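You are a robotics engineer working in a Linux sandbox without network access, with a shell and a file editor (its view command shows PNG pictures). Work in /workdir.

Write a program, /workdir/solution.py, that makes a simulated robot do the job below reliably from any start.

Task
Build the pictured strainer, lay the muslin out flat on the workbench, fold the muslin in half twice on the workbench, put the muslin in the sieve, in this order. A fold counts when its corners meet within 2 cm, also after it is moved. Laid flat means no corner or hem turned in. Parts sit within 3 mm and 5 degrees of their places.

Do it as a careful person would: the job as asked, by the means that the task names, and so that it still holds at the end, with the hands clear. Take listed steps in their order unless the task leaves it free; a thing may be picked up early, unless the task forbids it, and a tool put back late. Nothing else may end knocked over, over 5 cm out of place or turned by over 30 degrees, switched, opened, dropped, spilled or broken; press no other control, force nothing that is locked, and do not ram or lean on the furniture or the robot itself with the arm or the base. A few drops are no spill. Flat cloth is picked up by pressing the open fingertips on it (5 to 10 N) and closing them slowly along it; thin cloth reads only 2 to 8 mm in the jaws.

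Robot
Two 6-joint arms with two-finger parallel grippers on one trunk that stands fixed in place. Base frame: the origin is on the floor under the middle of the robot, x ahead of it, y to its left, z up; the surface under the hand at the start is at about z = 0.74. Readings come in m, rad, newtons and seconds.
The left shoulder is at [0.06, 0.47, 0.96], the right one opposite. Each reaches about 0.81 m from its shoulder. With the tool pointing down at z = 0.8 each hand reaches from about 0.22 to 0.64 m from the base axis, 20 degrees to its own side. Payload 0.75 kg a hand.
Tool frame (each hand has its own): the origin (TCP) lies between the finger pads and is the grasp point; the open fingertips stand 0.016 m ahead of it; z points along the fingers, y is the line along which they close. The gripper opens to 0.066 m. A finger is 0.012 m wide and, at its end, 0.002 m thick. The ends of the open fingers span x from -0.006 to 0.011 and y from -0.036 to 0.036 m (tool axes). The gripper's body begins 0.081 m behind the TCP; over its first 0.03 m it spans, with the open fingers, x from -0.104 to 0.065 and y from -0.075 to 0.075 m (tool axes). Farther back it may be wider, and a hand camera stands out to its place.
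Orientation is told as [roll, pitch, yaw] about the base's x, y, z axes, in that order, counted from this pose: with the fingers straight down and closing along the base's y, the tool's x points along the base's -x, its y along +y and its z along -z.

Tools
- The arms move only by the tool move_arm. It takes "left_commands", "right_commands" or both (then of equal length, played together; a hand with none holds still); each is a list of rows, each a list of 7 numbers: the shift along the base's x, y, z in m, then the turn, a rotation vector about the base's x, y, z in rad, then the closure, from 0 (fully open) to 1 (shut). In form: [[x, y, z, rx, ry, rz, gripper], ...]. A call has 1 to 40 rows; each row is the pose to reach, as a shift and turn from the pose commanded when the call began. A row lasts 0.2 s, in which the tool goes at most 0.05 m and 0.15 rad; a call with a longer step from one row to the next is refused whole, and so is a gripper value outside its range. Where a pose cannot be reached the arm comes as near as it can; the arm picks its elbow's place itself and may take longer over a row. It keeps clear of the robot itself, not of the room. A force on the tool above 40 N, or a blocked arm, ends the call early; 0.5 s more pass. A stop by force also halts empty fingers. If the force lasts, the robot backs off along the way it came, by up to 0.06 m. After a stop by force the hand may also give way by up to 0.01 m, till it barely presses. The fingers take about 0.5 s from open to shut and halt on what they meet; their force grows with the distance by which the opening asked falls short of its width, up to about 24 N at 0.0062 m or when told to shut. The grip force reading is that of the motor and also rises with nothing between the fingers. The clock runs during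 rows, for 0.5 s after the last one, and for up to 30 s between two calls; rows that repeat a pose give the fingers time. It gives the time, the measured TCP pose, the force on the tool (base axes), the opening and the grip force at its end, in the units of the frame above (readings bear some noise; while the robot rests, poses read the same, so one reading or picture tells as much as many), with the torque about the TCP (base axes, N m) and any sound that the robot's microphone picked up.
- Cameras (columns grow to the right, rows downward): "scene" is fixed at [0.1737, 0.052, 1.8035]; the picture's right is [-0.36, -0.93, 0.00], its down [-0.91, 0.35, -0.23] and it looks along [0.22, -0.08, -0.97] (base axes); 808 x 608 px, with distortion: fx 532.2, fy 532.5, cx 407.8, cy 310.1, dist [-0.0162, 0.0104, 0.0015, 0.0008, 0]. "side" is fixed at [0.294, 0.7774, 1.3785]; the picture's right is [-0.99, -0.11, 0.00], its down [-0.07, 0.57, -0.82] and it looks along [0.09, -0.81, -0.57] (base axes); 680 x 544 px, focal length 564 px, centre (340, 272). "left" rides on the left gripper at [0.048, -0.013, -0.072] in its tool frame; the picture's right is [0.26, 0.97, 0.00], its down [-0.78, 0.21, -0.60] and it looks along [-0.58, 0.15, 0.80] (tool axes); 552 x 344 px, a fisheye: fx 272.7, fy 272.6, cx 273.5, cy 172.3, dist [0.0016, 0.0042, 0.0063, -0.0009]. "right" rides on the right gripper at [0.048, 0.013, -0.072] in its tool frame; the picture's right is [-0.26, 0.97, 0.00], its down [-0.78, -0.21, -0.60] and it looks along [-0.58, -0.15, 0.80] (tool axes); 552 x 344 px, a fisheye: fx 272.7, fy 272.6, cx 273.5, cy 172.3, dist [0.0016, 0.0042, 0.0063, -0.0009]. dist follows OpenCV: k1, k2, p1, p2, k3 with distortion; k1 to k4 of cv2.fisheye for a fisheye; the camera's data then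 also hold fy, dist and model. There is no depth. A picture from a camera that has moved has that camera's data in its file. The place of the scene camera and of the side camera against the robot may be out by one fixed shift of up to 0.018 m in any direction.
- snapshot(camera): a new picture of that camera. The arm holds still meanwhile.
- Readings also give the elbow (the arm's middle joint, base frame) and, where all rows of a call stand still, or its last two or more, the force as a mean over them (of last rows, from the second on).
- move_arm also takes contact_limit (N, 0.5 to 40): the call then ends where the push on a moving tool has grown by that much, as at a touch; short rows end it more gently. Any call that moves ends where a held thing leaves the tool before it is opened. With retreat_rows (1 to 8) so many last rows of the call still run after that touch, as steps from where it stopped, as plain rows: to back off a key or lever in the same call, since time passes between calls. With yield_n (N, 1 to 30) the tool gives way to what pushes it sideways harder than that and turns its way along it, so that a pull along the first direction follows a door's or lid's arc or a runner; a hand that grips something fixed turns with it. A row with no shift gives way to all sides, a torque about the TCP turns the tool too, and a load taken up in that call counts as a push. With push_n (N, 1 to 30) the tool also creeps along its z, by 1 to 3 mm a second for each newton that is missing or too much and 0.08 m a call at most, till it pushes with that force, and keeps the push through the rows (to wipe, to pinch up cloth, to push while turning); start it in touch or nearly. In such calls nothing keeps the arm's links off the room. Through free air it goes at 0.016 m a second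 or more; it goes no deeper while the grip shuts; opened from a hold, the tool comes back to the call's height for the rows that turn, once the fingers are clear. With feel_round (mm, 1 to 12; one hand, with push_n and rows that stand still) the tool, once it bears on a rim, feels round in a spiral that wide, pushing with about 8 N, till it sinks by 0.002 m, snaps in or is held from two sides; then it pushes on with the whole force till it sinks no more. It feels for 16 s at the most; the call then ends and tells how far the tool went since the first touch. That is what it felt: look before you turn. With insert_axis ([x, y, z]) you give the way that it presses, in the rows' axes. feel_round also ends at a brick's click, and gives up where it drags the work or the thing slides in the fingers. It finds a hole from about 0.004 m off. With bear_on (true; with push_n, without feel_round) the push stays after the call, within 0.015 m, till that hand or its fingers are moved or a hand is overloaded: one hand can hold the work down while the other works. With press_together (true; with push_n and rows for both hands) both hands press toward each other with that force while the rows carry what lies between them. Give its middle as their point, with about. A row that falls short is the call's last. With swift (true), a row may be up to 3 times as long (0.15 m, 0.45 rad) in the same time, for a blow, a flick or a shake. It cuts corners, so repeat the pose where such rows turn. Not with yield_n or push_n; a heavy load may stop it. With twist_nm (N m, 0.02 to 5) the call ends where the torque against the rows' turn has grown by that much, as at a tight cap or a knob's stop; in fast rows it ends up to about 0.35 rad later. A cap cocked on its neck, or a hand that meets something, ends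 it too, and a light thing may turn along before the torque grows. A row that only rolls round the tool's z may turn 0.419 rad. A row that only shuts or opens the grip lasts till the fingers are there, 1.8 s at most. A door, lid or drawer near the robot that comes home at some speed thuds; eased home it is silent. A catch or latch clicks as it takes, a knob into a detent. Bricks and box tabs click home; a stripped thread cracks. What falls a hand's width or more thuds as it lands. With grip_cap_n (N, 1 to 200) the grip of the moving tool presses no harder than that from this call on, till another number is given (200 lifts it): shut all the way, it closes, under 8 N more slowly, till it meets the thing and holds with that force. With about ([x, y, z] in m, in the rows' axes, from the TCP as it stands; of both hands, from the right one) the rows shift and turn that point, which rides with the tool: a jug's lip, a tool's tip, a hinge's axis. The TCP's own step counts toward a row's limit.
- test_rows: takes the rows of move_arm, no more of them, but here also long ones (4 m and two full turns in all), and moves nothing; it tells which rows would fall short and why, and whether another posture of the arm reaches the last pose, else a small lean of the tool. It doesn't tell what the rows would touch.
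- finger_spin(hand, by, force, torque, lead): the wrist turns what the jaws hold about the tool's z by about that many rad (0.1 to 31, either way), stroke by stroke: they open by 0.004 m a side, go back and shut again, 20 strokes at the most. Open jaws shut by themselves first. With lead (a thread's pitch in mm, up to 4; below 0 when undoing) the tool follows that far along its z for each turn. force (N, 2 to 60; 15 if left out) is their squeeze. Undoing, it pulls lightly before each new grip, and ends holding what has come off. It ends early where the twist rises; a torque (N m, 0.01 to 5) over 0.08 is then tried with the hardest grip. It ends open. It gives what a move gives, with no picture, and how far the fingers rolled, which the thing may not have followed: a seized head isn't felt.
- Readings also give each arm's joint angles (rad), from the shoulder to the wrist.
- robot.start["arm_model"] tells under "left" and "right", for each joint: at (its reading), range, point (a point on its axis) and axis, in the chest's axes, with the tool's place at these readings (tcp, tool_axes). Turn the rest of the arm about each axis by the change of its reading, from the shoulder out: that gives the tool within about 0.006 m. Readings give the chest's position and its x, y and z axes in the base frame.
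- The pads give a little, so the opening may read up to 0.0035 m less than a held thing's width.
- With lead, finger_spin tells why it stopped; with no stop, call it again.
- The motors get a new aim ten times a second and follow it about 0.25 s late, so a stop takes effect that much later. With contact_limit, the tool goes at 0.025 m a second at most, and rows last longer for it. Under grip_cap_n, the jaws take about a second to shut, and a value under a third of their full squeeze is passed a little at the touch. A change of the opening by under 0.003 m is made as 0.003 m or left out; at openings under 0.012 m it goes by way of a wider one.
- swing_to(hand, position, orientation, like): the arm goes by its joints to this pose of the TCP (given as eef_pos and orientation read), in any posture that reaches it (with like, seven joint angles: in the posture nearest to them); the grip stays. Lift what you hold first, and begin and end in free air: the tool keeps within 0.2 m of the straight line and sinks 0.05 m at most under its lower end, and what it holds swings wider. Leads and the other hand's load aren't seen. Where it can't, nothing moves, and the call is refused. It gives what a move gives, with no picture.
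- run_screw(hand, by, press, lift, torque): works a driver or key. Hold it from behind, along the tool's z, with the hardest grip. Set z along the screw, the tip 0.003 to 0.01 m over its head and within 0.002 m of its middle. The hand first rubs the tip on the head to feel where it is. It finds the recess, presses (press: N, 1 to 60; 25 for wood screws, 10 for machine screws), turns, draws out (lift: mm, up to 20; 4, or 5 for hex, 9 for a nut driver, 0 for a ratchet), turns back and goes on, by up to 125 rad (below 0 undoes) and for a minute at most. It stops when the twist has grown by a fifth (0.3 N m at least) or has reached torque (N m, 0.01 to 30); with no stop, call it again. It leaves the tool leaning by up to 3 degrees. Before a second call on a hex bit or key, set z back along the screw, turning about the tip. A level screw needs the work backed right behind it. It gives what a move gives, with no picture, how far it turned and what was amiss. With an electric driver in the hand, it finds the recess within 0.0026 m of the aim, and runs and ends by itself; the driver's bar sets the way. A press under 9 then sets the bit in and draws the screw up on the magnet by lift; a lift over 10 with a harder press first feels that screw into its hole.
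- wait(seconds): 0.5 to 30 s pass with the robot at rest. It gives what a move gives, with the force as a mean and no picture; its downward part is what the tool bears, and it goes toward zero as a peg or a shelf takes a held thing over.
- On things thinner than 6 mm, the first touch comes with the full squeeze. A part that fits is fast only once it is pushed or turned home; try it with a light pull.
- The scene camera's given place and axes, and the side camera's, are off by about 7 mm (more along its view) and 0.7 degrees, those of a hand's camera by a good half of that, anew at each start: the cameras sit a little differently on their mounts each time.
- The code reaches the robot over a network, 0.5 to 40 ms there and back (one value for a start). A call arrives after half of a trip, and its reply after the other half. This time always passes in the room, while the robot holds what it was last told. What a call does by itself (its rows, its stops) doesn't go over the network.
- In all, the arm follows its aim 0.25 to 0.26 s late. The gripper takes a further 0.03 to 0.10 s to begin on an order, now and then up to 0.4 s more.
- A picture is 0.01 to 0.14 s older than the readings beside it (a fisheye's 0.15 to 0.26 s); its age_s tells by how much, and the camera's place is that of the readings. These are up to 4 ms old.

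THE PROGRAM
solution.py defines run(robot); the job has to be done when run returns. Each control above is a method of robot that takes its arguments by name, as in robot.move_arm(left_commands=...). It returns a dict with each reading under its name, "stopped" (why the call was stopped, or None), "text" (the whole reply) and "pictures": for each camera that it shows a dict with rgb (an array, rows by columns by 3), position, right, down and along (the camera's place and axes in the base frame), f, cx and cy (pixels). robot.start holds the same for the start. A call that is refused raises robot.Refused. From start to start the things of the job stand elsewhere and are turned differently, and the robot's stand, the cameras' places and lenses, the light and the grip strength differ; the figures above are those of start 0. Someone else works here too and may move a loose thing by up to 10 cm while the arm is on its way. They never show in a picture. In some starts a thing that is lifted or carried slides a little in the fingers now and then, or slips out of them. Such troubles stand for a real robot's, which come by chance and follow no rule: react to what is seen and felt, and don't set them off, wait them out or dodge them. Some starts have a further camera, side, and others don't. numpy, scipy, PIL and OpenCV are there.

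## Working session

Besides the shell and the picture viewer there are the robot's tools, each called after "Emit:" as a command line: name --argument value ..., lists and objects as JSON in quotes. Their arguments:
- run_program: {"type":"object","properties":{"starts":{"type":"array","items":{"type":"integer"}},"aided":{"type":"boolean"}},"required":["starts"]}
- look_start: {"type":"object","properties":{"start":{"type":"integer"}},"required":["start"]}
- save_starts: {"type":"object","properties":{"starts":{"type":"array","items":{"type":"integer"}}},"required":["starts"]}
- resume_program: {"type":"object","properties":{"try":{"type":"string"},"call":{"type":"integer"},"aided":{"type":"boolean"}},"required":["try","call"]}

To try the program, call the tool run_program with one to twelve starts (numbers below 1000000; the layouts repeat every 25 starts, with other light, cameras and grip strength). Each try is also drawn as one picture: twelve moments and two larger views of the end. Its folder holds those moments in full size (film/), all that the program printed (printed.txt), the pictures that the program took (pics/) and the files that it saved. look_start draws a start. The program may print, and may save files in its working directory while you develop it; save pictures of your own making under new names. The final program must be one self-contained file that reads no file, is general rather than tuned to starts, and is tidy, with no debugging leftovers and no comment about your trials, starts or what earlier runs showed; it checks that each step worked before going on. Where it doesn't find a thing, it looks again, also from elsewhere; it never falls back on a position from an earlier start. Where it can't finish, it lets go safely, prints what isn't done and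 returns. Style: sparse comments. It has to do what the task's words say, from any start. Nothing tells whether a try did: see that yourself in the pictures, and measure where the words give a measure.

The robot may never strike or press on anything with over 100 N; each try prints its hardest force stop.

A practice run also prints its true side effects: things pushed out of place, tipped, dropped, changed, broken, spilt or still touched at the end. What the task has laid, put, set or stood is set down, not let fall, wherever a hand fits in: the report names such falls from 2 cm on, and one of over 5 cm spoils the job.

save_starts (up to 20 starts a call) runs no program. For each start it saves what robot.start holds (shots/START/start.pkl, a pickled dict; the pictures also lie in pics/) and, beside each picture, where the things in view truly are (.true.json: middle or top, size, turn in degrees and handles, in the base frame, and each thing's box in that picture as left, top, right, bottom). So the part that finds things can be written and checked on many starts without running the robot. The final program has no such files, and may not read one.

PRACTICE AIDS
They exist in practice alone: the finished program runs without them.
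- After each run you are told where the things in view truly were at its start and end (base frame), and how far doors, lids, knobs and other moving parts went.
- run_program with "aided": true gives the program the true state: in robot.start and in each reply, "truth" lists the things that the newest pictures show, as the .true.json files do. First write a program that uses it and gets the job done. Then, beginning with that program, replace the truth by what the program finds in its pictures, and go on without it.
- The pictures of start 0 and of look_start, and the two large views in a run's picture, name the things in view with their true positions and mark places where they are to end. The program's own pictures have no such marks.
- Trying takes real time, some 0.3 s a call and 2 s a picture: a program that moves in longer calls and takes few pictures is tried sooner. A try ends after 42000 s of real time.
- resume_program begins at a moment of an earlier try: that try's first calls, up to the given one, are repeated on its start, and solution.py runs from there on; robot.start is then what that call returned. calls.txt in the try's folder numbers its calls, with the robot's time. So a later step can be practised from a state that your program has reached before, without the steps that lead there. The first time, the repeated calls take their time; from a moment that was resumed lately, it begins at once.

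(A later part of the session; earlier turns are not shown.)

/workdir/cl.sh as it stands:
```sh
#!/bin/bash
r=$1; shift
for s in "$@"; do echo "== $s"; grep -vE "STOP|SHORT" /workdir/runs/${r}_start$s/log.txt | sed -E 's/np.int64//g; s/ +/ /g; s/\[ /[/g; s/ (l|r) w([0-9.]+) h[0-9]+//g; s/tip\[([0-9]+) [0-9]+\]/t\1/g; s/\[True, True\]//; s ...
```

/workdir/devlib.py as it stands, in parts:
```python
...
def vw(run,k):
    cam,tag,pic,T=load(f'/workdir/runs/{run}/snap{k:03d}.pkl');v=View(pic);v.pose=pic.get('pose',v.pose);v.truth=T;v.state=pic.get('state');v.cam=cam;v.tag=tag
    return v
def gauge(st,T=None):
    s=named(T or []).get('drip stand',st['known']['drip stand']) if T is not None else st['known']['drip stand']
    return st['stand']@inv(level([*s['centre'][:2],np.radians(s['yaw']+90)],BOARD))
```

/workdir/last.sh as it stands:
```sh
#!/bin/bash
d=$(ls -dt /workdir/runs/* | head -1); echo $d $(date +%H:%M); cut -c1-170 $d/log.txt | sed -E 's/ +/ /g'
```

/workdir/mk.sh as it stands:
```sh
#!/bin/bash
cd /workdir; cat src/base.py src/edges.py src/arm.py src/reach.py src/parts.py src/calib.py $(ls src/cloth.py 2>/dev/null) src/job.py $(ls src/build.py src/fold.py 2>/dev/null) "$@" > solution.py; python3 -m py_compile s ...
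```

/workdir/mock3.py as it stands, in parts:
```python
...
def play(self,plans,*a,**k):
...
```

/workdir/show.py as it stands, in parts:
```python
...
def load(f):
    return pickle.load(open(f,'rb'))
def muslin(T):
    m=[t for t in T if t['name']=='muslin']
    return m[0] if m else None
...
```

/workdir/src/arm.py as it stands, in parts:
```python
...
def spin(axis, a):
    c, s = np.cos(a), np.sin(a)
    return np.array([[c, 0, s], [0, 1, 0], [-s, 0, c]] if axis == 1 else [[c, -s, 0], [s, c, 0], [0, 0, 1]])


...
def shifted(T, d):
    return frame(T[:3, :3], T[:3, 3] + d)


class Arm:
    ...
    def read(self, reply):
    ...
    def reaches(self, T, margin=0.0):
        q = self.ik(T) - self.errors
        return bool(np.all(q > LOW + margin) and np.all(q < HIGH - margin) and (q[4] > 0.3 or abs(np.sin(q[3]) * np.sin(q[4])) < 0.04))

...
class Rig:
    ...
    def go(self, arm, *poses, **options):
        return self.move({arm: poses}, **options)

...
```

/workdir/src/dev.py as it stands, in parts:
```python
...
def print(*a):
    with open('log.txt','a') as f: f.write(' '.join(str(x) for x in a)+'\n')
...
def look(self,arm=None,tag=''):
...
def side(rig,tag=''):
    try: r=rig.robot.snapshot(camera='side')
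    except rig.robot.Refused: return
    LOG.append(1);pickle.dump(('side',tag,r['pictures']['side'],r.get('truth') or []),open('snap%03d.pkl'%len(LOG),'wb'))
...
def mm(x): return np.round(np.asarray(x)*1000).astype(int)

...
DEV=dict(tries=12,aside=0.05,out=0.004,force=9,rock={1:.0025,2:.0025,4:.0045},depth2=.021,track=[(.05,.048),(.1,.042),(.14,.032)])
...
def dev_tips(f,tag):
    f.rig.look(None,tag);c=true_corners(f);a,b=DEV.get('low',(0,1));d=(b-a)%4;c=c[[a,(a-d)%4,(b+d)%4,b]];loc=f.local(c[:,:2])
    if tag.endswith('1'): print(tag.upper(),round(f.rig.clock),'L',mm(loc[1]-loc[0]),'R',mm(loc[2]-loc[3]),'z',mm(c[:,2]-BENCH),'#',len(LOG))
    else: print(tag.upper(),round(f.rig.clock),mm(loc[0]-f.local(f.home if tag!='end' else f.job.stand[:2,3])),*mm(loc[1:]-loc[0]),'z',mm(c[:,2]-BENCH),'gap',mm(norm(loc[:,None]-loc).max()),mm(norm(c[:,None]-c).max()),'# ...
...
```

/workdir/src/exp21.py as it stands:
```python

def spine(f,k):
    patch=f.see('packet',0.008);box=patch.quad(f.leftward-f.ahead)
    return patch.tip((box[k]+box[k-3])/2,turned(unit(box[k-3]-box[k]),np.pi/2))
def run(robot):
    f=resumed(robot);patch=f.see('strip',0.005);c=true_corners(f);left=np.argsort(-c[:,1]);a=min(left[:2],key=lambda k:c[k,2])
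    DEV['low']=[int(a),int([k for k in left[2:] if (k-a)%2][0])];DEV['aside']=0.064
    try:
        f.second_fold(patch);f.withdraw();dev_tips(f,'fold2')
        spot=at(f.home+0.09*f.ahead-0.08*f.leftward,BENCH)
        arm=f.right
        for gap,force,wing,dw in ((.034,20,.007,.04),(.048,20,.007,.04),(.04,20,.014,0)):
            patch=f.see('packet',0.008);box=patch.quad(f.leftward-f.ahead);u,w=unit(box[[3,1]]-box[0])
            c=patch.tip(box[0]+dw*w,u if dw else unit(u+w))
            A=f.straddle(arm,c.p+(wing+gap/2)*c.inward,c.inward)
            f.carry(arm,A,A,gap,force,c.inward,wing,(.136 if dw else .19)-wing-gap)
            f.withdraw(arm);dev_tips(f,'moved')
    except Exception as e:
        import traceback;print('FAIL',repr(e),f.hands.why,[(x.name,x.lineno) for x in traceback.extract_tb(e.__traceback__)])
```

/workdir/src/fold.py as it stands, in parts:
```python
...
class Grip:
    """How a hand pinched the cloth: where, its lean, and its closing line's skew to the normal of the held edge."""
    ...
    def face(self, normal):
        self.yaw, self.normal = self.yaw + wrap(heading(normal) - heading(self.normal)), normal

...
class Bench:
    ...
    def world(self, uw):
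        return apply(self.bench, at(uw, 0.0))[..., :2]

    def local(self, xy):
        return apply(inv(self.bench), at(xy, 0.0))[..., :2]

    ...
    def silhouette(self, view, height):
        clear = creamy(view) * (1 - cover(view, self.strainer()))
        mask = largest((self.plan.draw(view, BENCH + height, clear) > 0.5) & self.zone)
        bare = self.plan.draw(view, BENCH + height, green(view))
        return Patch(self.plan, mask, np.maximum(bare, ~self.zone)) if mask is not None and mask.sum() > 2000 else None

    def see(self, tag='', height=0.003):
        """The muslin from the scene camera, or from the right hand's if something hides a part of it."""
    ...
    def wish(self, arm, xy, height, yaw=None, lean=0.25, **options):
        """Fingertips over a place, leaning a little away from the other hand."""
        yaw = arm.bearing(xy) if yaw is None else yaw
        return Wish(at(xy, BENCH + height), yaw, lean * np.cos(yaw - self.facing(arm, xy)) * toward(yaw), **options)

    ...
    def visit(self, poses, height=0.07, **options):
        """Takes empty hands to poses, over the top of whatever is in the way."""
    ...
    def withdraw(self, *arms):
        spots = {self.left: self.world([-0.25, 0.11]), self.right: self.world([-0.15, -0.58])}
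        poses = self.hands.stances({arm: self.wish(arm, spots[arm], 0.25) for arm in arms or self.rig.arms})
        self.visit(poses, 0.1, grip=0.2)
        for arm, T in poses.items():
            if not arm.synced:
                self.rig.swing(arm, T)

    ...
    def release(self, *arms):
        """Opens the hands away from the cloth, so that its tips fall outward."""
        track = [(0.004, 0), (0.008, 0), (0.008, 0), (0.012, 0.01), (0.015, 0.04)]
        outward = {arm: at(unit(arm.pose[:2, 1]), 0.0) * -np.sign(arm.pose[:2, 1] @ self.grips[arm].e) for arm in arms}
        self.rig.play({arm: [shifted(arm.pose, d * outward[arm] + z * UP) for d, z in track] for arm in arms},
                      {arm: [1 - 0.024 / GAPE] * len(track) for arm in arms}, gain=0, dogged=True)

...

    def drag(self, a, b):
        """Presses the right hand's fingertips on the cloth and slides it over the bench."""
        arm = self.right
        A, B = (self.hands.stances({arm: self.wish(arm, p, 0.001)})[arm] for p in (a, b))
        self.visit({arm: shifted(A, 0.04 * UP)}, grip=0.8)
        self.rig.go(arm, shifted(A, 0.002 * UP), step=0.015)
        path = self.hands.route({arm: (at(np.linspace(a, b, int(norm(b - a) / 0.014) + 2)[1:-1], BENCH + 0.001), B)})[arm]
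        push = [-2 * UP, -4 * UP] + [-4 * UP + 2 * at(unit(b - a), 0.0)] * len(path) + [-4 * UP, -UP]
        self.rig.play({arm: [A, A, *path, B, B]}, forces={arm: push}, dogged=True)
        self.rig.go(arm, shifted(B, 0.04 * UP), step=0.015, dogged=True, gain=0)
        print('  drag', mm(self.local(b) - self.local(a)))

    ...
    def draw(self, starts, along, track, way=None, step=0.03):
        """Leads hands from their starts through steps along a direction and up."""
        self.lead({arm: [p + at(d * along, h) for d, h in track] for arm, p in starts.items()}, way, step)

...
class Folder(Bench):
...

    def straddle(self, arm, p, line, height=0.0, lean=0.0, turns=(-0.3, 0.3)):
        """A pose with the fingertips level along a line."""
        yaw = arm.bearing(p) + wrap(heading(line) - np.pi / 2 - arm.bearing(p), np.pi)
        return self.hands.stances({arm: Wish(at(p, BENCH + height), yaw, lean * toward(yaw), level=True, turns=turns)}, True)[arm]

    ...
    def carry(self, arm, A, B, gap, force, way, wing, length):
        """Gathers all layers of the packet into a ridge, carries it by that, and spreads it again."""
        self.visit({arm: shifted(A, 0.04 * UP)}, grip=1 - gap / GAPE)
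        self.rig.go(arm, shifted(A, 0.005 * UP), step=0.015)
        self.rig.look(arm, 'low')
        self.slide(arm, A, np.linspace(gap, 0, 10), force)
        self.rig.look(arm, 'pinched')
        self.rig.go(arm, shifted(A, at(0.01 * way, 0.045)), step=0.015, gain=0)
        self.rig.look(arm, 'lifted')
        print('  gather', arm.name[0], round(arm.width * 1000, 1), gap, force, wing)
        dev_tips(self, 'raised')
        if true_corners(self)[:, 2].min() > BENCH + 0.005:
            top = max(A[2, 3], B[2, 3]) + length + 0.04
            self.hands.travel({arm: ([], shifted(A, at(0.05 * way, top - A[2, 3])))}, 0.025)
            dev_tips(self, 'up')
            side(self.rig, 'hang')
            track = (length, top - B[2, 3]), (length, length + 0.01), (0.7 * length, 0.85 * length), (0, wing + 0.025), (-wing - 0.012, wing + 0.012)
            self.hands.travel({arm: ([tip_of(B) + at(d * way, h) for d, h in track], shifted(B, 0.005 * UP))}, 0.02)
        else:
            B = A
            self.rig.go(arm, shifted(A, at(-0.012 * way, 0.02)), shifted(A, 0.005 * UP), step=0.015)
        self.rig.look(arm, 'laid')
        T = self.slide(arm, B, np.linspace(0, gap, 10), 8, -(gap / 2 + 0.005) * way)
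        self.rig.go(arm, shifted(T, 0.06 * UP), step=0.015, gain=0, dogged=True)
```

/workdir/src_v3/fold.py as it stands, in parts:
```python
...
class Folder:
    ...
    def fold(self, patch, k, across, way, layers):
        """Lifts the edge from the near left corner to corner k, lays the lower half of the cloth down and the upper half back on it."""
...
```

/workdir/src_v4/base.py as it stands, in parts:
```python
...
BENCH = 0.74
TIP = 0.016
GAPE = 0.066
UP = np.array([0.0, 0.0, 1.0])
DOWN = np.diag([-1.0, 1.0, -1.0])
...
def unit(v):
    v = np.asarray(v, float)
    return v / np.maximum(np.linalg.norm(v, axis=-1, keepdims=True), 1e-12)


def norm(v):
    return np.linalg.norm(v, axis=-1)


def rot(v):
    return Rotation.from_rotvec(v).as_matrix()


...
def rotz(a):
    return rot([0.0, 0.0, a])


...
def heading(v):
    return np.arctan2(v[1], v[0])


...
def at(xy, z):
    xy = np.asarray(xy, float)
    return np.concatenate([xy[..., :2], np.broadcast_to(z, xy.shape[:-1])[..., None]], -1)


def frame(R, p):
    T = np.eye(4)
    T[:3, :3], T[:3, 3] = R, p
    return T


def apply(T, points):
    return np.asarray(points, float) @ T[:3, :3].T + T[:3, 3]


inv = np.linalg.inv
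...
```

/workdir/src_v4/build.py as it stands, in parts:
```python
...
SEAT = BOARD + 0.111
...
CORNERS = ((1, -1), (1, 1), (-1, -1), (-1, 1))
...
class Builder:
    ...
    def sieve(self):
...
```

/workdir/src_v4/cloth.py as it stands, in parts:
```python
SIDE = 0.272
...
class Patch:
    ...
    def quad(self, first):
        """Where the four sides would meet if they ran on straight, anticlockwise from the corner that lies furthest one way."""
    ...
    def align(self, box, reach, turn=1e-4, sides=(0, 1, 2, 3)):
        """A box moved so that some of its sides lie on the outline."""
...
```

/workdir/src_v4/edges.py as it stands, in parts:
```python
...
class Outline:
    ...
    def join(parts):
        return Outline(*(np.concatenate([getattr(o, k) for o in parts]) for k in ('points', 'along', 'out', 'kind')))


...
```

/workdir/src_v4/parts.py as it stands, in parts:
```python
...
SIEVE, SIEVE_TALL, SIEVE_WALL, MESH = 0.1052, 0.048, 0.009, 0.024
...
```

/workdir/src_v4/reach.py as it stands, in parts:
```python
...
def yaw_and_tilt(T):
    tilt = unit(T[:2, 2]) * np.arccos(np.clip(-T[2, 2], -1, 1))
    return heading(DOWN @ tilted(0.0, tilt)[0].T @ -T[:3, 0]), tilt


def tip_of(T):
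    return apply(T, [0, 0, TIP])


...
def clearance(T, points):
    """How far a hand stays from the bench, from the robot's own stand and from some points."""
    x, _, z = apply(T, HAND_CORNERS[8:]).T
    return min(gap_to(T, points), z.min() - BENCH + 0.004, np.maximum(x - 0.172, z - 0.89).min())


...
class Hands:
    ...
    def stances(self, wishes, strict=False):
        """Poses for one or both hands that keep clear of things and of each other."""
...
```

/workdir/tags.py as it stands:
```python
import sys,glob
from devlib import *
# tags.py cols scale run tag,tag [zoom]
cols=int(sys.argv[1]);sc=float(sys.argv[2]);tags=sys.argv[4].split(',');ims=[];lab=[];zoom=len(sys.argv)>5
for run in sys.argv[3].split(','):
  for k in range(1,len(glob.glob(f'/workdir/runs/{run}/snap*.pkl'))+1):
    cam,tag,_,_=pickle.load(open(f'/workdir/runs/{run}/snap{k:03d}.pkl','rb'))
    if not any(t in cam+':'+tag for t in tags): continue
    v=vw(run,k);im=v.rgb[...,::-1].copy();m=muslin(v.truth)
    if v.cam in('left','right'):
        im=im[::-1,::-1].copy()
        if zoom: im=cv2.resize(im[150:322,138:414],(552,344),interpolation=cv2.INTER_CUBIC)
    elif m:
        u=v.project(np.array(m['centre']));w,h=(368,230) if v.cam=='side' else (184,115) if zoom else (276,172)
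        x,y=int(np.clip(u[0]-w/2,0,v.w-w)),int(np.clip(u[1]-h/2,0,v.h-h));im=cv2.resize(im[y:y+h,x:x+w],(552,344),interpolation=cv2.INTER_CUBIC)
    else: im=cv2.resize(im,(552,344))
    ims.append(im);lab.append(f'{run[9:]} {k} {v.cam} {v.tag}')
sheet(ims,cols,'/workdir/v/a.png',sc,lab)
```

View /workdir/v/a.png

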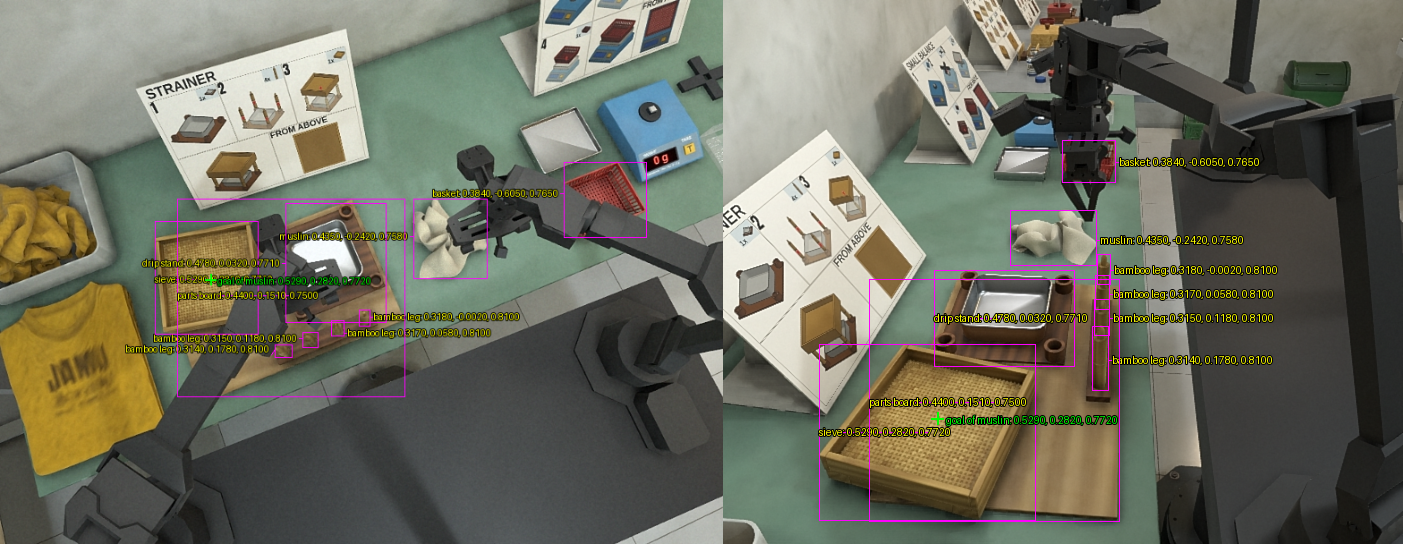

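```bash
cd /workdir && cp src/fold.py src/fold_gather.py && python3 - <<'EOF'
s=open('src/fold.py').read()
a=s.index("    def straddle(self")
new='''    def jut(self, patch):
        """Slides the packet until its loose corners jut over the bench's edge; gives its box."""
        box = patch.quad(self.leftward - self.ahead)
        goal = self.world([self.NEAR - DEV['jut'], self.local(self.home)[1]])
        for _ in range(4):
            shift = goal - box[0]
            if abs(shift @ self.ahead) < 0.005 and abs(shift @ self.leftward) < 0.02:
                return box
            grasp = box[0] + 0.048 * unit(box[3] - box[0]) + 0.06 * unit(box[1] - box[0])
            self.drag(grasp, grasp + shift, 0.05)
            self.withdraw(self.right)
            patch, box = self.silhouette(self.rig.look(None, 'jut'), 0.006), box + shift
            for reach in (0.025, 0.01):
                box = patch.align(box, reach, 0.1, (1, 2, 3))
            dev_tips(self, 'jutted')
            print('  seen', mm(self.local(box[0]) - self.local(self.home)), mm(self.local(box[:2])[:, 0] - self.NEAR))
        raise Slip

    def scoop_stance(self, p):
        """The left hand's pose with its fingers slanting along the bench's edge, so that the lower one can dip beside it."""
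        arm, best = self.left, []
        finger = np.array([[x * half, y, TIP - back] for x in (-1, 1) for half, y, back in ((0.007, 0, 0), (0.011, 0.012, 0.04), (0.018, 0.03, 0.05), (0.018, 0.03, 0.09))])
        for yaw, slant, roll in np.mgrid[-0.1:0.41:0.1, 0.6:0.91:0.1, 0:0.51:0.1].reshape(3, -1).T:
            R = rotz(heading(self.ahead) + yaw) @ spin(1, roll) @ rot([-slant, 0, 0]) @ DOWN
            T = frame(R, at(p, BENCH - 0.003) - TIP * R[:, 2])
            dipped = apply(shifted(T, -0.017 * UP), finger)
            room = min(np.maximum(self.NEAR - 0.002 - self.local(dipped)[:, 0], dipped[:, 2] - BENCH).min(), clearance(T, self.hands.obstacles) + 0.003)
            best.append((roll - 0.5 * yaw - slant + 200 * max(0.006 - room, 0) + 9 * (not arm.reaches(shifted(T, -0.01 * UP))), T, room, (yaw, slant, roll)))
        best = min(best, key=lambda option: option[0])
        print('  stance', np.round(best[3], 1), mm(best[2]), round(best[0], 1))
        return best[1]

    def scoop(self, box):
        """Takes all four corners by their faces, with one finger passing under them."""
        arm, gap = self.left, 0.06
        along = unit(box[3] - box[0])
        hem = box[0] + along * (self.NEAR - 0.02 - self.local(box[0])[0]) / (along @ self.ahead)
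        T = self.scoop_stance(hem - DEV['bite'] * self.leftward)

        def pose(out, up, opening=gap):
            return shifted(T, at(out * self.leftward, up) - opening / 2 * T[:3, 1])

        self.visit({arm: pose(0.035, 0.03)}, grip=1 - gap / GAPE)
        self.rig.look(arm, 'low')
        self.rig.go(arm, pose(0.035, -0.017), pose(0.008, -0.017), step=0.012)
        self.rig.look(arm, 'low')
        side(self.rig, 'low')
        track = [(0.003, -0.012, gap), (0, -0.005, gap)] + [(0, 0, g) for g in np.r_[np.linspace(gap, 0, 8), 0, 0]]
        self.rig.play({arm: [pose(*row) for row in track]}, {arm: [1 - row[2] / GAPE for row in track]}, gain=0, dogged=True)
        self.rig.look(arm, 'pinched')
        inward = unit(box[2] - box[0])
        self.grips[arm] = Grip(arm, T, tip_of(T)[:2], -unit(T[:2, 1]), inward)
        self.rig.go(arm, shifted(T, at(0.025 * inward, 0.05)), step=0.015)
        self.rig.look(arm, 'lifted')
        print('  scoop', round(arm.width * 1000, 1))
        dev_tips(self, 'raised')

    def carry(self):
        """Lifts the packet by its loose corners and lays it in the sieve."""
        arm, length, mesh = self.left, SIDE / np.sqrt(2) - 0.024, SEAT + MESH - BENCH
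        way = unit(self.ahead - self.leftward)
        way = max(unit(np.array(CORNERS) @ self.job.stand[:2, :2].T), key=lambda d: d @ way)
        self.draw({arm: at(arm.tip, 0.0)}, way, [(0.04, 0.12), (0.05, length), (0.03, mesh + length + 0.06)], None, 0.025)
        dev_tips(self, 'up')
        self.grips[arm].face(way)
        end = {arm: at(self.job.stand[:2, 3] - (length / 2 - 0.012) * way, mesh)}
        self.draw(end, way, [(length + 0.02, length + 0.06), (length + 0.02, length + 0.02)])
        side(self.rig, 'hang')
        self.draw(end, way, [(length + 0.015, length), (length - 0.015, length - 0.012), (0.35 * length, 0.5 * length), (0, 0.012)], way, 0.02)
        self.rig.look(arm, 'laid')
        dev_tips(self, 'down')
        self.release(arm)
'''
s=s[:a]+new
s=s.replace("def drag(self, a, b):","def drag(self, a, b, gap=0.013):").replace("self.visit({arm: shifted(A, 0.04 * UP)}, grip=0.8)","self.visit({arm: shifted(A, 0.04 * UP)}, grip=1 - gap / GAPE)")
s=s.replace("A, B = (self.hands.stances({arm: self.wish(arm, p, 0.001)})[arm] for p in (a, b))","""A, B = (self.hands.stances({arm: self.wish(arm, p, 0.001)})[arm] for p in (a, b))
        if gap > 0.02:
            A = self.hands.stances({arm: self.wish(arm, a, 0.001, heading(self.ahead) + 0.3, 0.0, level=True, turns=(-0.3, 1.2), work=lambda T: [T, shifted(T, at(b - a, 0.0))])})[arm]
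            B = shifted(A, at(b - a, 0.0))
            print('  pull', np.round(yaw_and_tilt(A)[0], 2), np.round(yaw_and_tilt(A)[1], 2))""")
open('src/fold.py','w').write(s)
s=open('src/exp21.py').read()
a=s.index("        arm=f.right");b=s.index("    except Exception")
s=s[:a]+'''        DEV.update(jut=.032,bite=.02)
        f.scoop(f.jut(f.see('packet',0.006)));f.carry();f.withdraw();dev_tips(f,'end')
'''+s[b:]
open('src/exp21.py','w').write(s)
EOF
./mk.sh src/dev.py src/exp21.py; cat mock3.py | head -60; cat mock3_stages.py | head -40; grep -n "^CORNERS\|^SEAT\|^MESH\|^SIEVE" src/*.py
```

```text
# kinematic test of the cloth pipeline on all layouts with synthetic silhouettes
import sys,os,pickle,glob,json,time,numpy as np
src=open('/workdir/mock.py').read();P=print
exec(open('/workdir/solution.py').read().replace('def run(robot)','def run_(robot)'))
exec(src[src.index('class Mock'):src.index('robot=Mock()')])
os.makedirs('/tmp/mock_start0',exist_ok=True);os.chdir('/tmp/mock_start0')
for name in [k for k in list(globals()) if k.startswith('dev_')]: globals()[name]=lambda *a,**k:None
Rig.look=lambda *a,**k:None
Bench.close_up=lambda *a,**k:None
def poly(f,pts):
    m=np.zeros(f.plan.shape,np.uint8);cv2.fillPoly(m,[np.int32(f.plan.cell(f.home+np.array(pts)@[-f.leftward,f.ahead]))],1);return Patch(f.plan,m>0,1.0-m)
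def rect(f,a,b): return poly(f,[[0,0],[a,0],[a,b],[0,b]])
REC=[]
_send=Rig.play
def play(self,plans,*a,**k):
    fr=sys._getframe(1)
    while fr.f_code.co_name in('move','go','travel','lead'): fr=fr.f_back
    who=fr.f_code.co_name+('<'+fr.f_back.f_code.co_name if fr.f_code.co_name in('visit','draw','hoist') else '')
    N=len(next(iter(plans.values())));out={}
    for i in range(N):
        Ts=[plans[x][i] if x in plans else x.pose for x in self.arms];g=hand_gaps(Ts[0][None],Ts[1][None])[0,0]
        if g<.004: out['gap']=min(out.get('gap',(9,)),(round(g*1000),i,N))
        for x,T in zip(self.arms,Ts):
            if x not in plans: continue
            X,_,Z=apply(T,HAND_CORNERS[8:]).T;q=x.ik(T)
            for key,v in (('obs',gap_to(T,OBS)),('stand',np.maximum(X-.172,Z-.89).min()),('bench',Z.min()-BENCH+.004)):
                if v<0: out[x.name[0]+key]=min(out.get(x.name[0]+key,(9,)),(round(v*1000),i,N))
            for j in np.flatnonzero((q<LOW-.02)|(q>HIGH+.03)): out[x.name[0]+'q%d'%j]=(i,N)
            if i and abs(wrap(q[3]-x.ik(plans[x][i-1])[3],np.pi))>.6: out[x.name[0]+'sing']=(i,N)
    if out: REC.append(who+' '+' '.join(k+str(v).replace(' ','') for k,v in out.items()))
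    return _send(self,plans,*a,**k)
def stage(name,fn):
    REC.clear()
    try: fn();r=''
    except (Failure,Slip) as e:
        import traceback;r=repr(e)[:7]+'@'+traceback.extract_tb(e.__traceback__)[-2].name
    if r or REC: P(f'\n  {name}:{r}',' | '.join(REC),end='')
for n in map(int,sys.argv[1:]):
    robot=Mock();job=Job(robot);T={t['name']:t for t in json.load(open(f'/workdir/shots/{n}/pics/000_scene.true.json'))['things']};S=T['drip stand']
    job.stand=level([*S['centre'][:2],wrap(np.radians(S['yaw']),np.pi/2)],BOARD);job.board=job.stand@BOARD_FROM_STAND;job.rig.scene_pose=View(robot.start['pictures']['scene']).pose
    job.stand=job.stand@level([*eval(os.environ.get("SH","0,0")),0]);Rig.play=_send;job.park();f=Folder(job);OBS=f.hands.obstacles;Rig.play=play;t0=time.time()
    P(n,mm(f.local(f.home)),end='');flat_=rect(f,SIDE,SIDE);box=flat_.square(f.leftward-f.ahead);Bench.silhouette=lambda *a:flat_
    def fs():
        if sys._getframe(1).f_code.co_name=='make_room': P(' room',end='');job.stand=job.stand@level([.045,.045,0]);f.hands.obstacles=f.obstacles()
    f.follow_strainer=fs;OBS=OBS[OBS[:,2]>BENCH+.1];stage('room',f.make_room);OBS=f.hands.obstacles
    flat_=rect(f,SIDE,SIDE);box=flat_.square(f.leftward-f.ahead);f.withdraw()
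    exec(open('/workdir/mock3_stages.py').read())
    P(f' t{time.time()-t0:.0f}')
for name,fl in (('A',[0,0,0,.05]),('B',[0,.05,0,0]),('Aaway',[.05,0,0,.05]),('Baway',[.05,.05,0,0])):
    stage(name,lambda:(f.relay(flat_,box,np.array(fl)),f.put_down()))
for k in range(4): stage(f's{k}',lambda:(f.smooth({f.right if k else f.left:flat_.tips(box)[k]}),f.withdraw()))
stage('drag',lambda:(f.bring_home(flat_,box-0.03*f.ahead),f.drag(f.home+[.12,-.08],f.home+[.015,-.015]),f.withdraw()))
stage('f1',lambda:(f.first_fold(flat_,box),f.withdraw()))
stage('f2',lambda:(f.second_fold(rect(f,SIDE,SIDE/2)),f.withdraw()))
stage('carry',lambda:(f.carry(rect(f,SIDE/2,SIDE/2)),f.withdraw()))
src/build.py:4:SEAT = BOARD + 0.111
src/build.py:6:CORNERS = ((1, -1), (1, 1), (-1, -1), (-1, 1))
src/parts.py:7:SIEVE, SIEVE_TALL, SIEVE_WALL, MESH = 0.1052, 0.048, 0.009, 0.024
```

Emit:
resume_program --try "031_start5" --call 323 --aided true

```text
start 5: the program ran to its end; ended at 481 s after 55 calls; force stops 0; side effects: none; picture: runs/045_start5/film.png
truly, at the start (base frame, m): bamboo leg middle [0.338, 0.324, 0.81], turned 89.0 degrees; bamboo leg middle [0.336, 0.264, 0.81], turned 89.0 degrees; bamboo leg middle [0.335, 0.204, 0.81], turned 89.0 degrees; bamboo leg middle [0.334, 0.144, 0.81], turned 89.0 degrees; sieve middle [0.551, 0.4, 0.772], turned 178.0 degrees; muslin middle [0.461, -0.12, 0.76], its own corners [[0.552, -0.113, 0.741], [0.5, -0.052, 0.741], [0.399, -0.062, 0.741], [0.477, -0.2, 0.741]], 21% lying open; workbench top [0.599, -0.096, 0.74], turned 89.0 degrees; sieve top [0.551, 0.4, 0.772], turned -2.0 degrees; drip stand middle [0.495, 0.171, 0.771], turned -91.0 degrees; parts board middle [0.462, 0.292, 0.75], turned -91.0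 degrees; basket middle [0.374, -0.462, 0.765], turned -91.0 degrees
truly, at the end (base frame, m): bamboo leg middle [0.58, 0.261, 0.816], turned 114.0 degrees; bamboo leg middle [0.401, 0.088, 0.816], turned 51.0 degrees; bamboo leg middle [0.404, 0.264, 0.816], turned 108.0 degrees; sieve middle [0.491, 0.174, 0.883], turned 179.0 degrees; muslin middle [0.486, 0.2, 0.886], its own corners [[0.421, 0.259, 0.895], [0.418, 0.251, 0.892], [0.423, 0.259, 0.884], [0.419, 0.259, 0.886]], 26% lying open; workbench top [0.599, -0.096, 0.74], turned 89.0 degrees; sieve top [0.491, 0.174, 0.883], turned 89.0 degrees; basket middle [0.374, -0.462, 0.765], turned -91.0 degrees; parts board middle [0.462, 0.292, 0.75], turned -91.0 degrees; steel platter middle [0.549, -0.465, 0.752], turned -91.0 degrees; drip stand middle [0.491, 0.174, 0.771], turned -91.0 degrees; small balance middle [0.482, -0.679, 0.772], turned -91.0 degrees; yellow key middle [0.403, -0.727, 0.773], slid to -0.0 (shut 0.0, open 0.002)
truly, parts that move: yellow key slides from 0 (shut) to 2 (open) mm: -0 at the start, -0 to -0 on the way, -0 at the end
```

```bash
cd /workdir && ./last.sh | tail -n +10; python3 tags.py 5 0.6 045_start5 jutted,left:,side:,up,end
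```

```text
FOLD2 444 [ 16 -10] [-1 -1] [4 1] [-2 -8] z [ 1 1 10 7] gap 11 11 # 13
 pull 0.29 [0. 0.]
 drag [-78 2]
JUTTED 454 [-59 -11] [-3 -1] [-2 1] [-6 -7] z [-12 -8 1 -4] gap 9 13 # 16
 seen [-69 -1] [-33 -46]
 stance [0.2 0.6 0.2] 7 -0.5
 scoop 3.1
RAISED 465 [-39 -37] [-15 7] [-12 8] [-17 6] z [48 62 67 68] gap 18 27 # 22
UP 468 [-14 -57] [-6 4] [-1 5] [-3 4] z [380 401 403 406] gap 7 26 # 23
DOWN 476 [144 232] [-13 -2] [-11 -4] [-14 -6] z [165 183 186 187] gap 15 27 # 26
END 480 [-70 83] [-4 0] [-2 0] [-5 -8] z [144 146 155 152] gap 9 12 # 27
```

View /workdir/v/a.png

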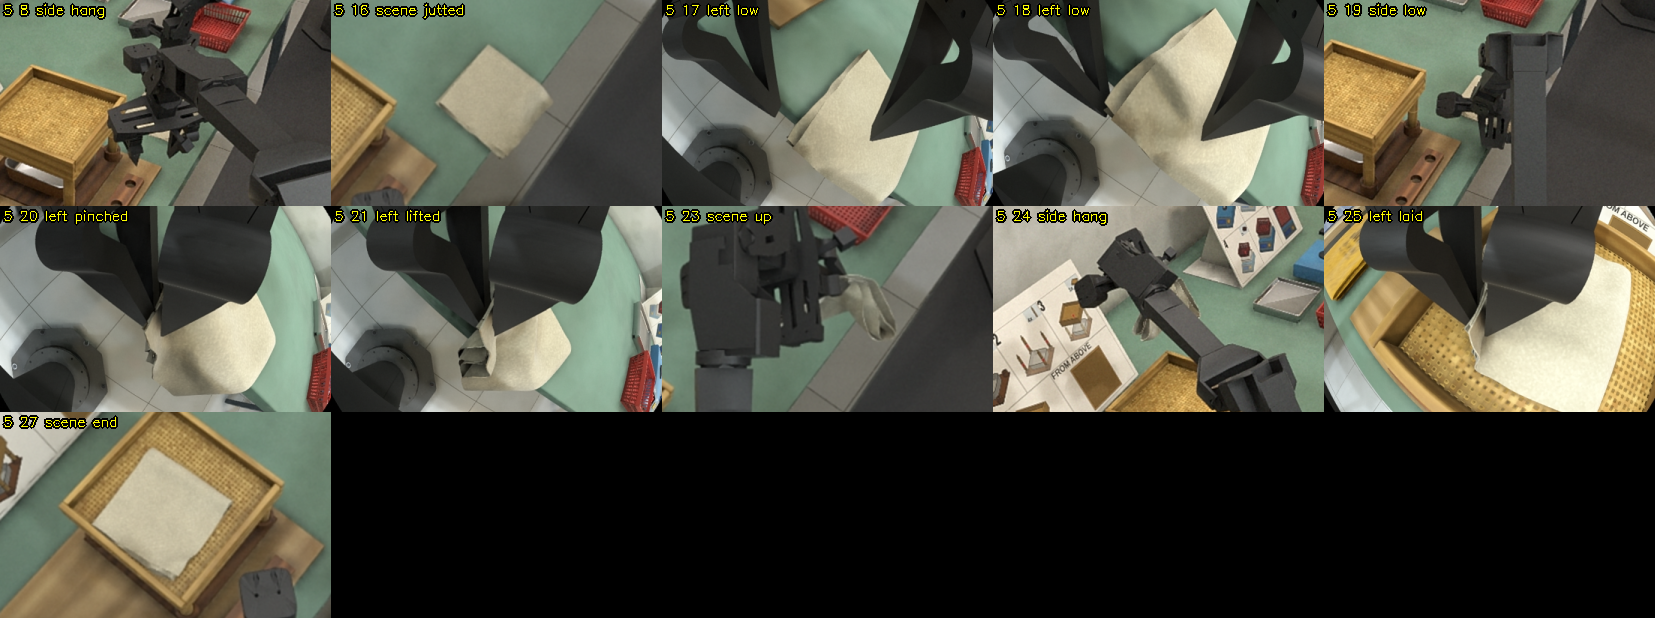

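```bash
cd /workdir; cp -r src src_v5; grep -h -B1 -A3 "RAW1" runs/031_start*/log.txt | grep -E "RAW1|FOLD1" | sed -E 's/ +/ /g'; grep -n -A22 "def pinch" src_v4/fold.py | sed -n '11,24p' | cut -c1-200;  grep -n "def take" -A6 src_v4/fold.py | head -8 | cut -c1-160; grep -n "gap, grasps" src_v4/fold.py; ./cl.sh 031 0 1 4 | cut -c1-330
```

```text
RAW1 455 L [-8 1] R [ 20 -21] z [ 1 4 21 11] # 153
FOLD1 469 L [-8 -2] R [ 9 -23] z [ 1 4 11 11] # 154
RAW1 361 L [10 -6] R [-13 1] z [ 1 4 20 1] # 129
FOLD1 376 L [ 1 -7] R [-16 -6] z [1 4 8 1] # 130
RAW1 364 L [20 -6] R [ 6 -3] z [ 3 6 2 15] # 123
FOLD1 378 L [20 -1] R [6 0] z [ 5 4 5 11] # 124
RAW1 408 L [ 1 -1] R [ 7 -5] z [ 1 15 4 12] # 133
FOLD1 421 L [0 0] R [ 3 -3] z [ 1 10 6 7] # 134
RAW1 406 L [-10 -5] R [ 9 12] z [ 2 10 14 1] # 123
FOLD1 422 L [-9 -4] R [2 6] z [ 1 7 11 1] # 124
176-        rig.move({arm: [shifted(T, z * UP - gap / 2 * e) for z in (0.02, 0.004)] for arm, (T, e) in grasps.items()}, 0.02, grip=1 - gap / GAPE)
177-        push = np.r_[0, 0.5, np.ones(9), 0.3][:, None] * -6.0 * UP
178-        shut = np.r_[0, 0, 0, np.linspace(0, 1, 7)[1:], 1, 1, 1]
179-        rig.play({arm: [shifted(T, (0.5 * s - 1) * gap / 2 * e) for s in shut] for arm, (T, e) in grasps.items()},
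180-                 {arm: 1 - (1 - shut) * gap / GAPE for arm in grasps}, {arm: push for arm in grasps}, dogged=True)
181-        rig.move({arm: [shifted(T, 0.012 * UP)] for arm, (T, e) in grasps.items()}, 0.012, dogged=True, gain=0)
182-        dev_pinch(self, grasps)
183-
184-    def holds(self, arm):
185-        return arm.grip == 1 and arm.width > 0.001
186-
187-    def take(self, corners, box=None, depth=0.024, layers=1):
188-        for more in (0.0, 0.006, 0.016):
187:    def take(self, corners, box=None, depth=0.024, layers=1):
188-        for more in (0.0, 0.006, 0.016):
189-            rock = -(0.0005 + 0.0013 * layers) / (depth + more + 0.009)
190-            if not self.can_pinch(corners, depth + more, rock):
191-                break
192-            self.pinch(corners, depth + more, rock, box)
193-            corners = {arm: c for arm, c in corners.items() if not self.holds(arm)}
--
168:        rig, gap, grasps = self.rig, depth + 0.009, self.grasps(corners, depth, rock)
== 0
built 212;home [-200 -166] aside 0.05;strainer 0.67 [50 54] 0
S 230 0.26#79;[-75 26]
S 242 0.38#81;pinch l1.8 t11 s1 r2.2 t31 s5#86;hang [65 80 279 297]
S 270 0.88 12/3z4 61/61z24 0/5z1 14/16z17 at [6 10]#89;smooth l
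S 283 0.89 8/3z2 61/62z24 0/5z1 14/16z17 at [5 11]#90;pinch l2.2 t9 s108 r1.8 t20 s-5#94;B ;hang [26 30 285 298]
S 312 0.96 13/6z15 5/15z1 0/7z1 0/5z1 at [-20 -12]#97;smooth l
S 325 0.97 4/6z7 5/15z1 0/7z1 0/5z1 at [-20 -12]#98;pinch l1.8 t13 s-5 r1.8 t5 s5#102;hang [3 16 267 268];half [20 11] seen [5 1 -19 -270] off [-21 -29 13 -2]#106;hang [10 17 267 274];half [17 5] seen [-6 -3 -6 -276] off [-13 -16 19 3]#110;SLIP
S 362 0.74 12/5z7 0/1z1 65/28z16 103/194z5 at [-12 -30]#111;smooth l
S 375 0.74 14/7z7 0/1z1 65/27z16 103/194z5 at [-13 -31]#112;pinch l1.4 t10 s-5 r0.0 t30 s5#116;pinch r1.8 t7 s5#118;A ;hang [18 49 283 283]
S 412 0.99 4/5z12 3/9z1 7/17z15 0/5z6 at [-8 6]#121;pinch l1.8 t9 s-5 r1.8 t10 s5#125;hang [6 34 270 274];half [1 15] seen [-21 -20 6 -295] off [9 1 25 26]#129;hang [13 34 268 282];half [1 15] seen [-28 -21 -1 -296] off [8 -1 26 26]#133;SLIP;
== 1
built 242;home [-216 -142] aside 0.035;strainer 0.65 [51 57] 2
S 259 0.22#86;[-49 120]
S 273 0.28#88;pinch l2.3 t19 s7 r2.6 t41 s5#93;hang [60 130 279 312]
S 299 0.76 63/13z8 98/151z1 0/4z1 19/18z3 at [12 18]#96;pinch l2.0 t19 s-18 r1.7 t10 s-5#100;B away;hang [15 29 263 267]
S 325 0.82 0/5z4 0/3z1 40/31z1 87/79z8 at [-11 -21]#103;pinch l1.0 t4 s7 r0.0 t32 s5#107;pinch l0.0 t34 s7 r1.7 t12 s5#111;pinch l3.0 t13 s18#113;A ;hang [44 54 281 289]
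S 370 0.93 57/17z1 31/18z1 7/13z1 0/8z6 at [-55 -14]#116;[55 14]
S 382 0.94 16/13z8 2/9z1 8/14z1 18/4z16 at [0 -5]#117;smooth r;smooth r
S 416 0.95 16/15z7 1/8z1 7/10z1 20/2z16 at [2 -2]#118;pinch l2.3 t15 s12 r2.0 t12 s5#122;A ;hang [40 51 278 279]
S 444 0.94 21/16z13 10/7z1 5/8z1 0/3z6 at [-7 18]#125;smooth l;smooth r
S 468 0.95 10/9z12 9/5z1 4/8z1 0/3z7 at [-6 19]#126;pinch l1.0 t19 s1 r2.0 t11 s5#130;pinch l2.0 t16 s7#132;hang [15 27 262 268];half [4 21] seen [-13 2 -17 -272] off [6 1 18 17]#136;hang [5 30 256 270];half [4 21] seen [-11 1 -10 -273] off [5 0 19 16]#140;SLIP
S 511 0.78 0/6z1 4/12z8 62/17z3 93/140z21 at [-3 -24]#141;pinch l1.7 t6 s7 r1.7 t12 s5#145;A ;SLIP
S 537 0.34#146;[-15 212]
S 551 0.37#148;pinch l2.3 t19 s-5 r3.0 t11 s5#153;hang [69 160 292 303]
S 578 0.65 96/109z28 111/139z21 15/13z1 2/8z3 at [0 41]#156;[118 -41]
S 590 0.68 89/100z26 104/139z21 15/10z1 6/7z3 at [133 10]#157;[3 -10];FAIL Failure('the muslin does not lie flat') (np.float64(1.0), [(np.float64(0.0), np.float64(0.1417456707879824)), (np.float64(0.0), np.float64(0.14230892074211587))]) [('cloth', 2263), ('flatten', 2049)];
== 4
built 237;home [-188 -182] aside 0.05
S 240 0.23#108;[-147 44]
S 252 0.46#110;pinch l0.0 t18 s-5 r1.9 t18 s5#115;pinch l1.4 t9 s-5#117;hang [36 115 274 279]
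S 288 0.81 38/17z1 91/115z8 0/8z1 2/5z1 at [22 9]#120;pinch l1.7 t20 s5 r1.9 t6 s-5#124;B away;hang [1 21 267 271]
S 316 0.8 1/6z8 0/7z1 43/23z4 93/68z1 at [-9 -24]#127;pinch l1.9 t6 s-5 r0.0 t21 s5#131;pinch r1.7 t10 s5#133;A ;hang [18 47 278 285]
S 353 0.98 1/8z7 9/17z1 2/9z1 0/6z3 at [12 6]#136;smooth r
S 370 0.99 1/8z7 0/10z1 2/9z1 0/6z3 at [12 6]#137;pinch l1.7 t6 s-5 r1.9 t13 s5#141;hang [5 40 275 276];half [6 16] seen [-21 -36 16 -309] off [39 -6 -4 22]#145;hang [7 38 275 275];half [1 16] seen [-12 -28 8 -303] off [36 -6 -4 21]#149;SLIP
S 403 0.68 17/32z1 17/17z11 83/42z14 110/148z4 at [3 -58]#150;smooth l
S 416 0.67 15/32z1 16/16z11 83/42z14 111/148z4 at [7 -55]#151;pinch l1.9 t20 s-5 r1.7 t11 s5#155;A ;hang [76 78 272 273]
S 443 0.84 2/19z10 6/28z1 60/33z14 61/33z1 at [7 3]#158;pinch l2.4 t20 s-5 r2.2 t8 s5#162;A ;hang [77 79 272 280]
S 471 0.86 58/49z22 57/36z1 8/3z14 4/5z1 at [-28 9]#165;pinch l1.7 t22 s-18 r1.7 t14 s7#169;B away;SLIP
S 493 0.46#170;pinch l2.2 t24 s-5 r1.2 t22 s5#175;hang [99 118 271 286];FAIL Failure('the muslin does not lie flat') (np.float64(1.0), [(np.float64(0.0), np.float64(0.14171037875249348)), (np.float64(0.0), np.float64(0.1617274284794793))]) [('cloth', 2263), ('flatten', 2049)];
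```

```bash
cd /workdir && cat > t40.py <<'EOF'
from devlib import *
import os
run=sys.argv[1]
for d in sorted(glob.glob(f'runs/{run}_start*')):
    r=d[5:];st=pickle.load(open(d+'/built.pkl','rb'));n=len(glob.glob(d+'/snap*.pkl'));G=gauge(st)
    tags=[pickle.load(open(f'{d}/snap{k:03d}.pkl','rb'))[:2] for k in range(1,n+1)]
    for k in range(1,n+1):
        if tags[k-1]==('scene','hang') and ('scene','half') in tags[k:k+2] and tags[k-2][1]=='pinched':
            j=max(i for i in range(1,k) if tags[i-1][1]=='state');out=[]
            vs=[vw(r,i) for i in (j,k-1,k)]
            if any(muslin(v.truth) is None for v in vs): continue
            cs=[apply(G,np.array(muslin(v.truth)['own_corners'])) for v in vs]
            for a in('left','right'):
                T1,T2=vs[1].state[a]['pose'],vs[2].state[a]['pose'];i=np.argmin(norm(cs[1]-tip_of(T1)))
                b=min([(i+1)%4,(i-1)%4],key=lambda m:cs[2][m,2]);e=unit(cs[0][b]-cs[0][i])
                f=lambda x:' '.join('%3d'%round(y*1000) for y in np.atleast_1d(x))
                out.append(f"{a[0]} in{f((tip_of(T1)-cs[0][i])@e)} tip{f(apply(inv(T1),cs[1][i])-[0,0,TIP])} ->{f(apply(inv(T2),cs[2][i])-[0,0,TIP])} len{f(norm(tip_of(T1)-cs[1][b]))}>{f(norm(tip_of(T2)-cs[2][b]))}")
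            print(r[9:],*out,'span',*[f(norm(tip_of(v.state['left']['pose'])-tip_of(v.state['right']['pose']))) for v in vs[1:]])
EOF
python3 t40.py 031
```

```text
0 l in 21 tip 10   1   3 -> 16   0  -6 len226>269 r in 22 tip  1  -5   0 ->  1  -5   0 len241>253 span 240 244
0 l in 25 tip -3   1  -8 -> -3  -1  -6 len233>262 r in 17 tip 13  -5   0 -> 12  -6  -2 len221>239 span 242 242
1 l in 32 tip-10   2 -10 ->-11   1 -10 len218>233 r in 14 tip  6  -4   1 ->  7  -5   0 len233>243 span 241 242
14 l in 46 tip 13   0   1 -> 13   0   1 len211>240 r in 23 tip  8  -1  -6 ->  8  -2  -9 len226>235 span 240 244
2 l in 17 tip 13   0  -1 -> 12   1  -1 len232>244 r in 18 tip  1  -3 -19 ->  1  -2 -18 len230>255 span 244 241
20 l in 15 tip  8  -1   1 ->  7  -1   2 len236>263 r in 15 tip 10  -2   0 -> 10  -3  -2 len227>239 span 244 244
4 l in 23 tip -1   5  -2 -> -2   4  -1 len243>269 r in 14 tip 10  -8   1 -> 11  -8  -2 len238>239 span 244 242
5 l in 21 tip -5   1 -16 -> -6   2 -15 len236>252 r in 21 tip  8  -3  -2 ->  8  -2   0 len231>240 span 244 242
7 l in 27 tip -1   0 -24 -> -4   1 -23 len229>246 r in 21 tip  0   1 -14 ->  1   0 -13 len235>252 span 243 243
```

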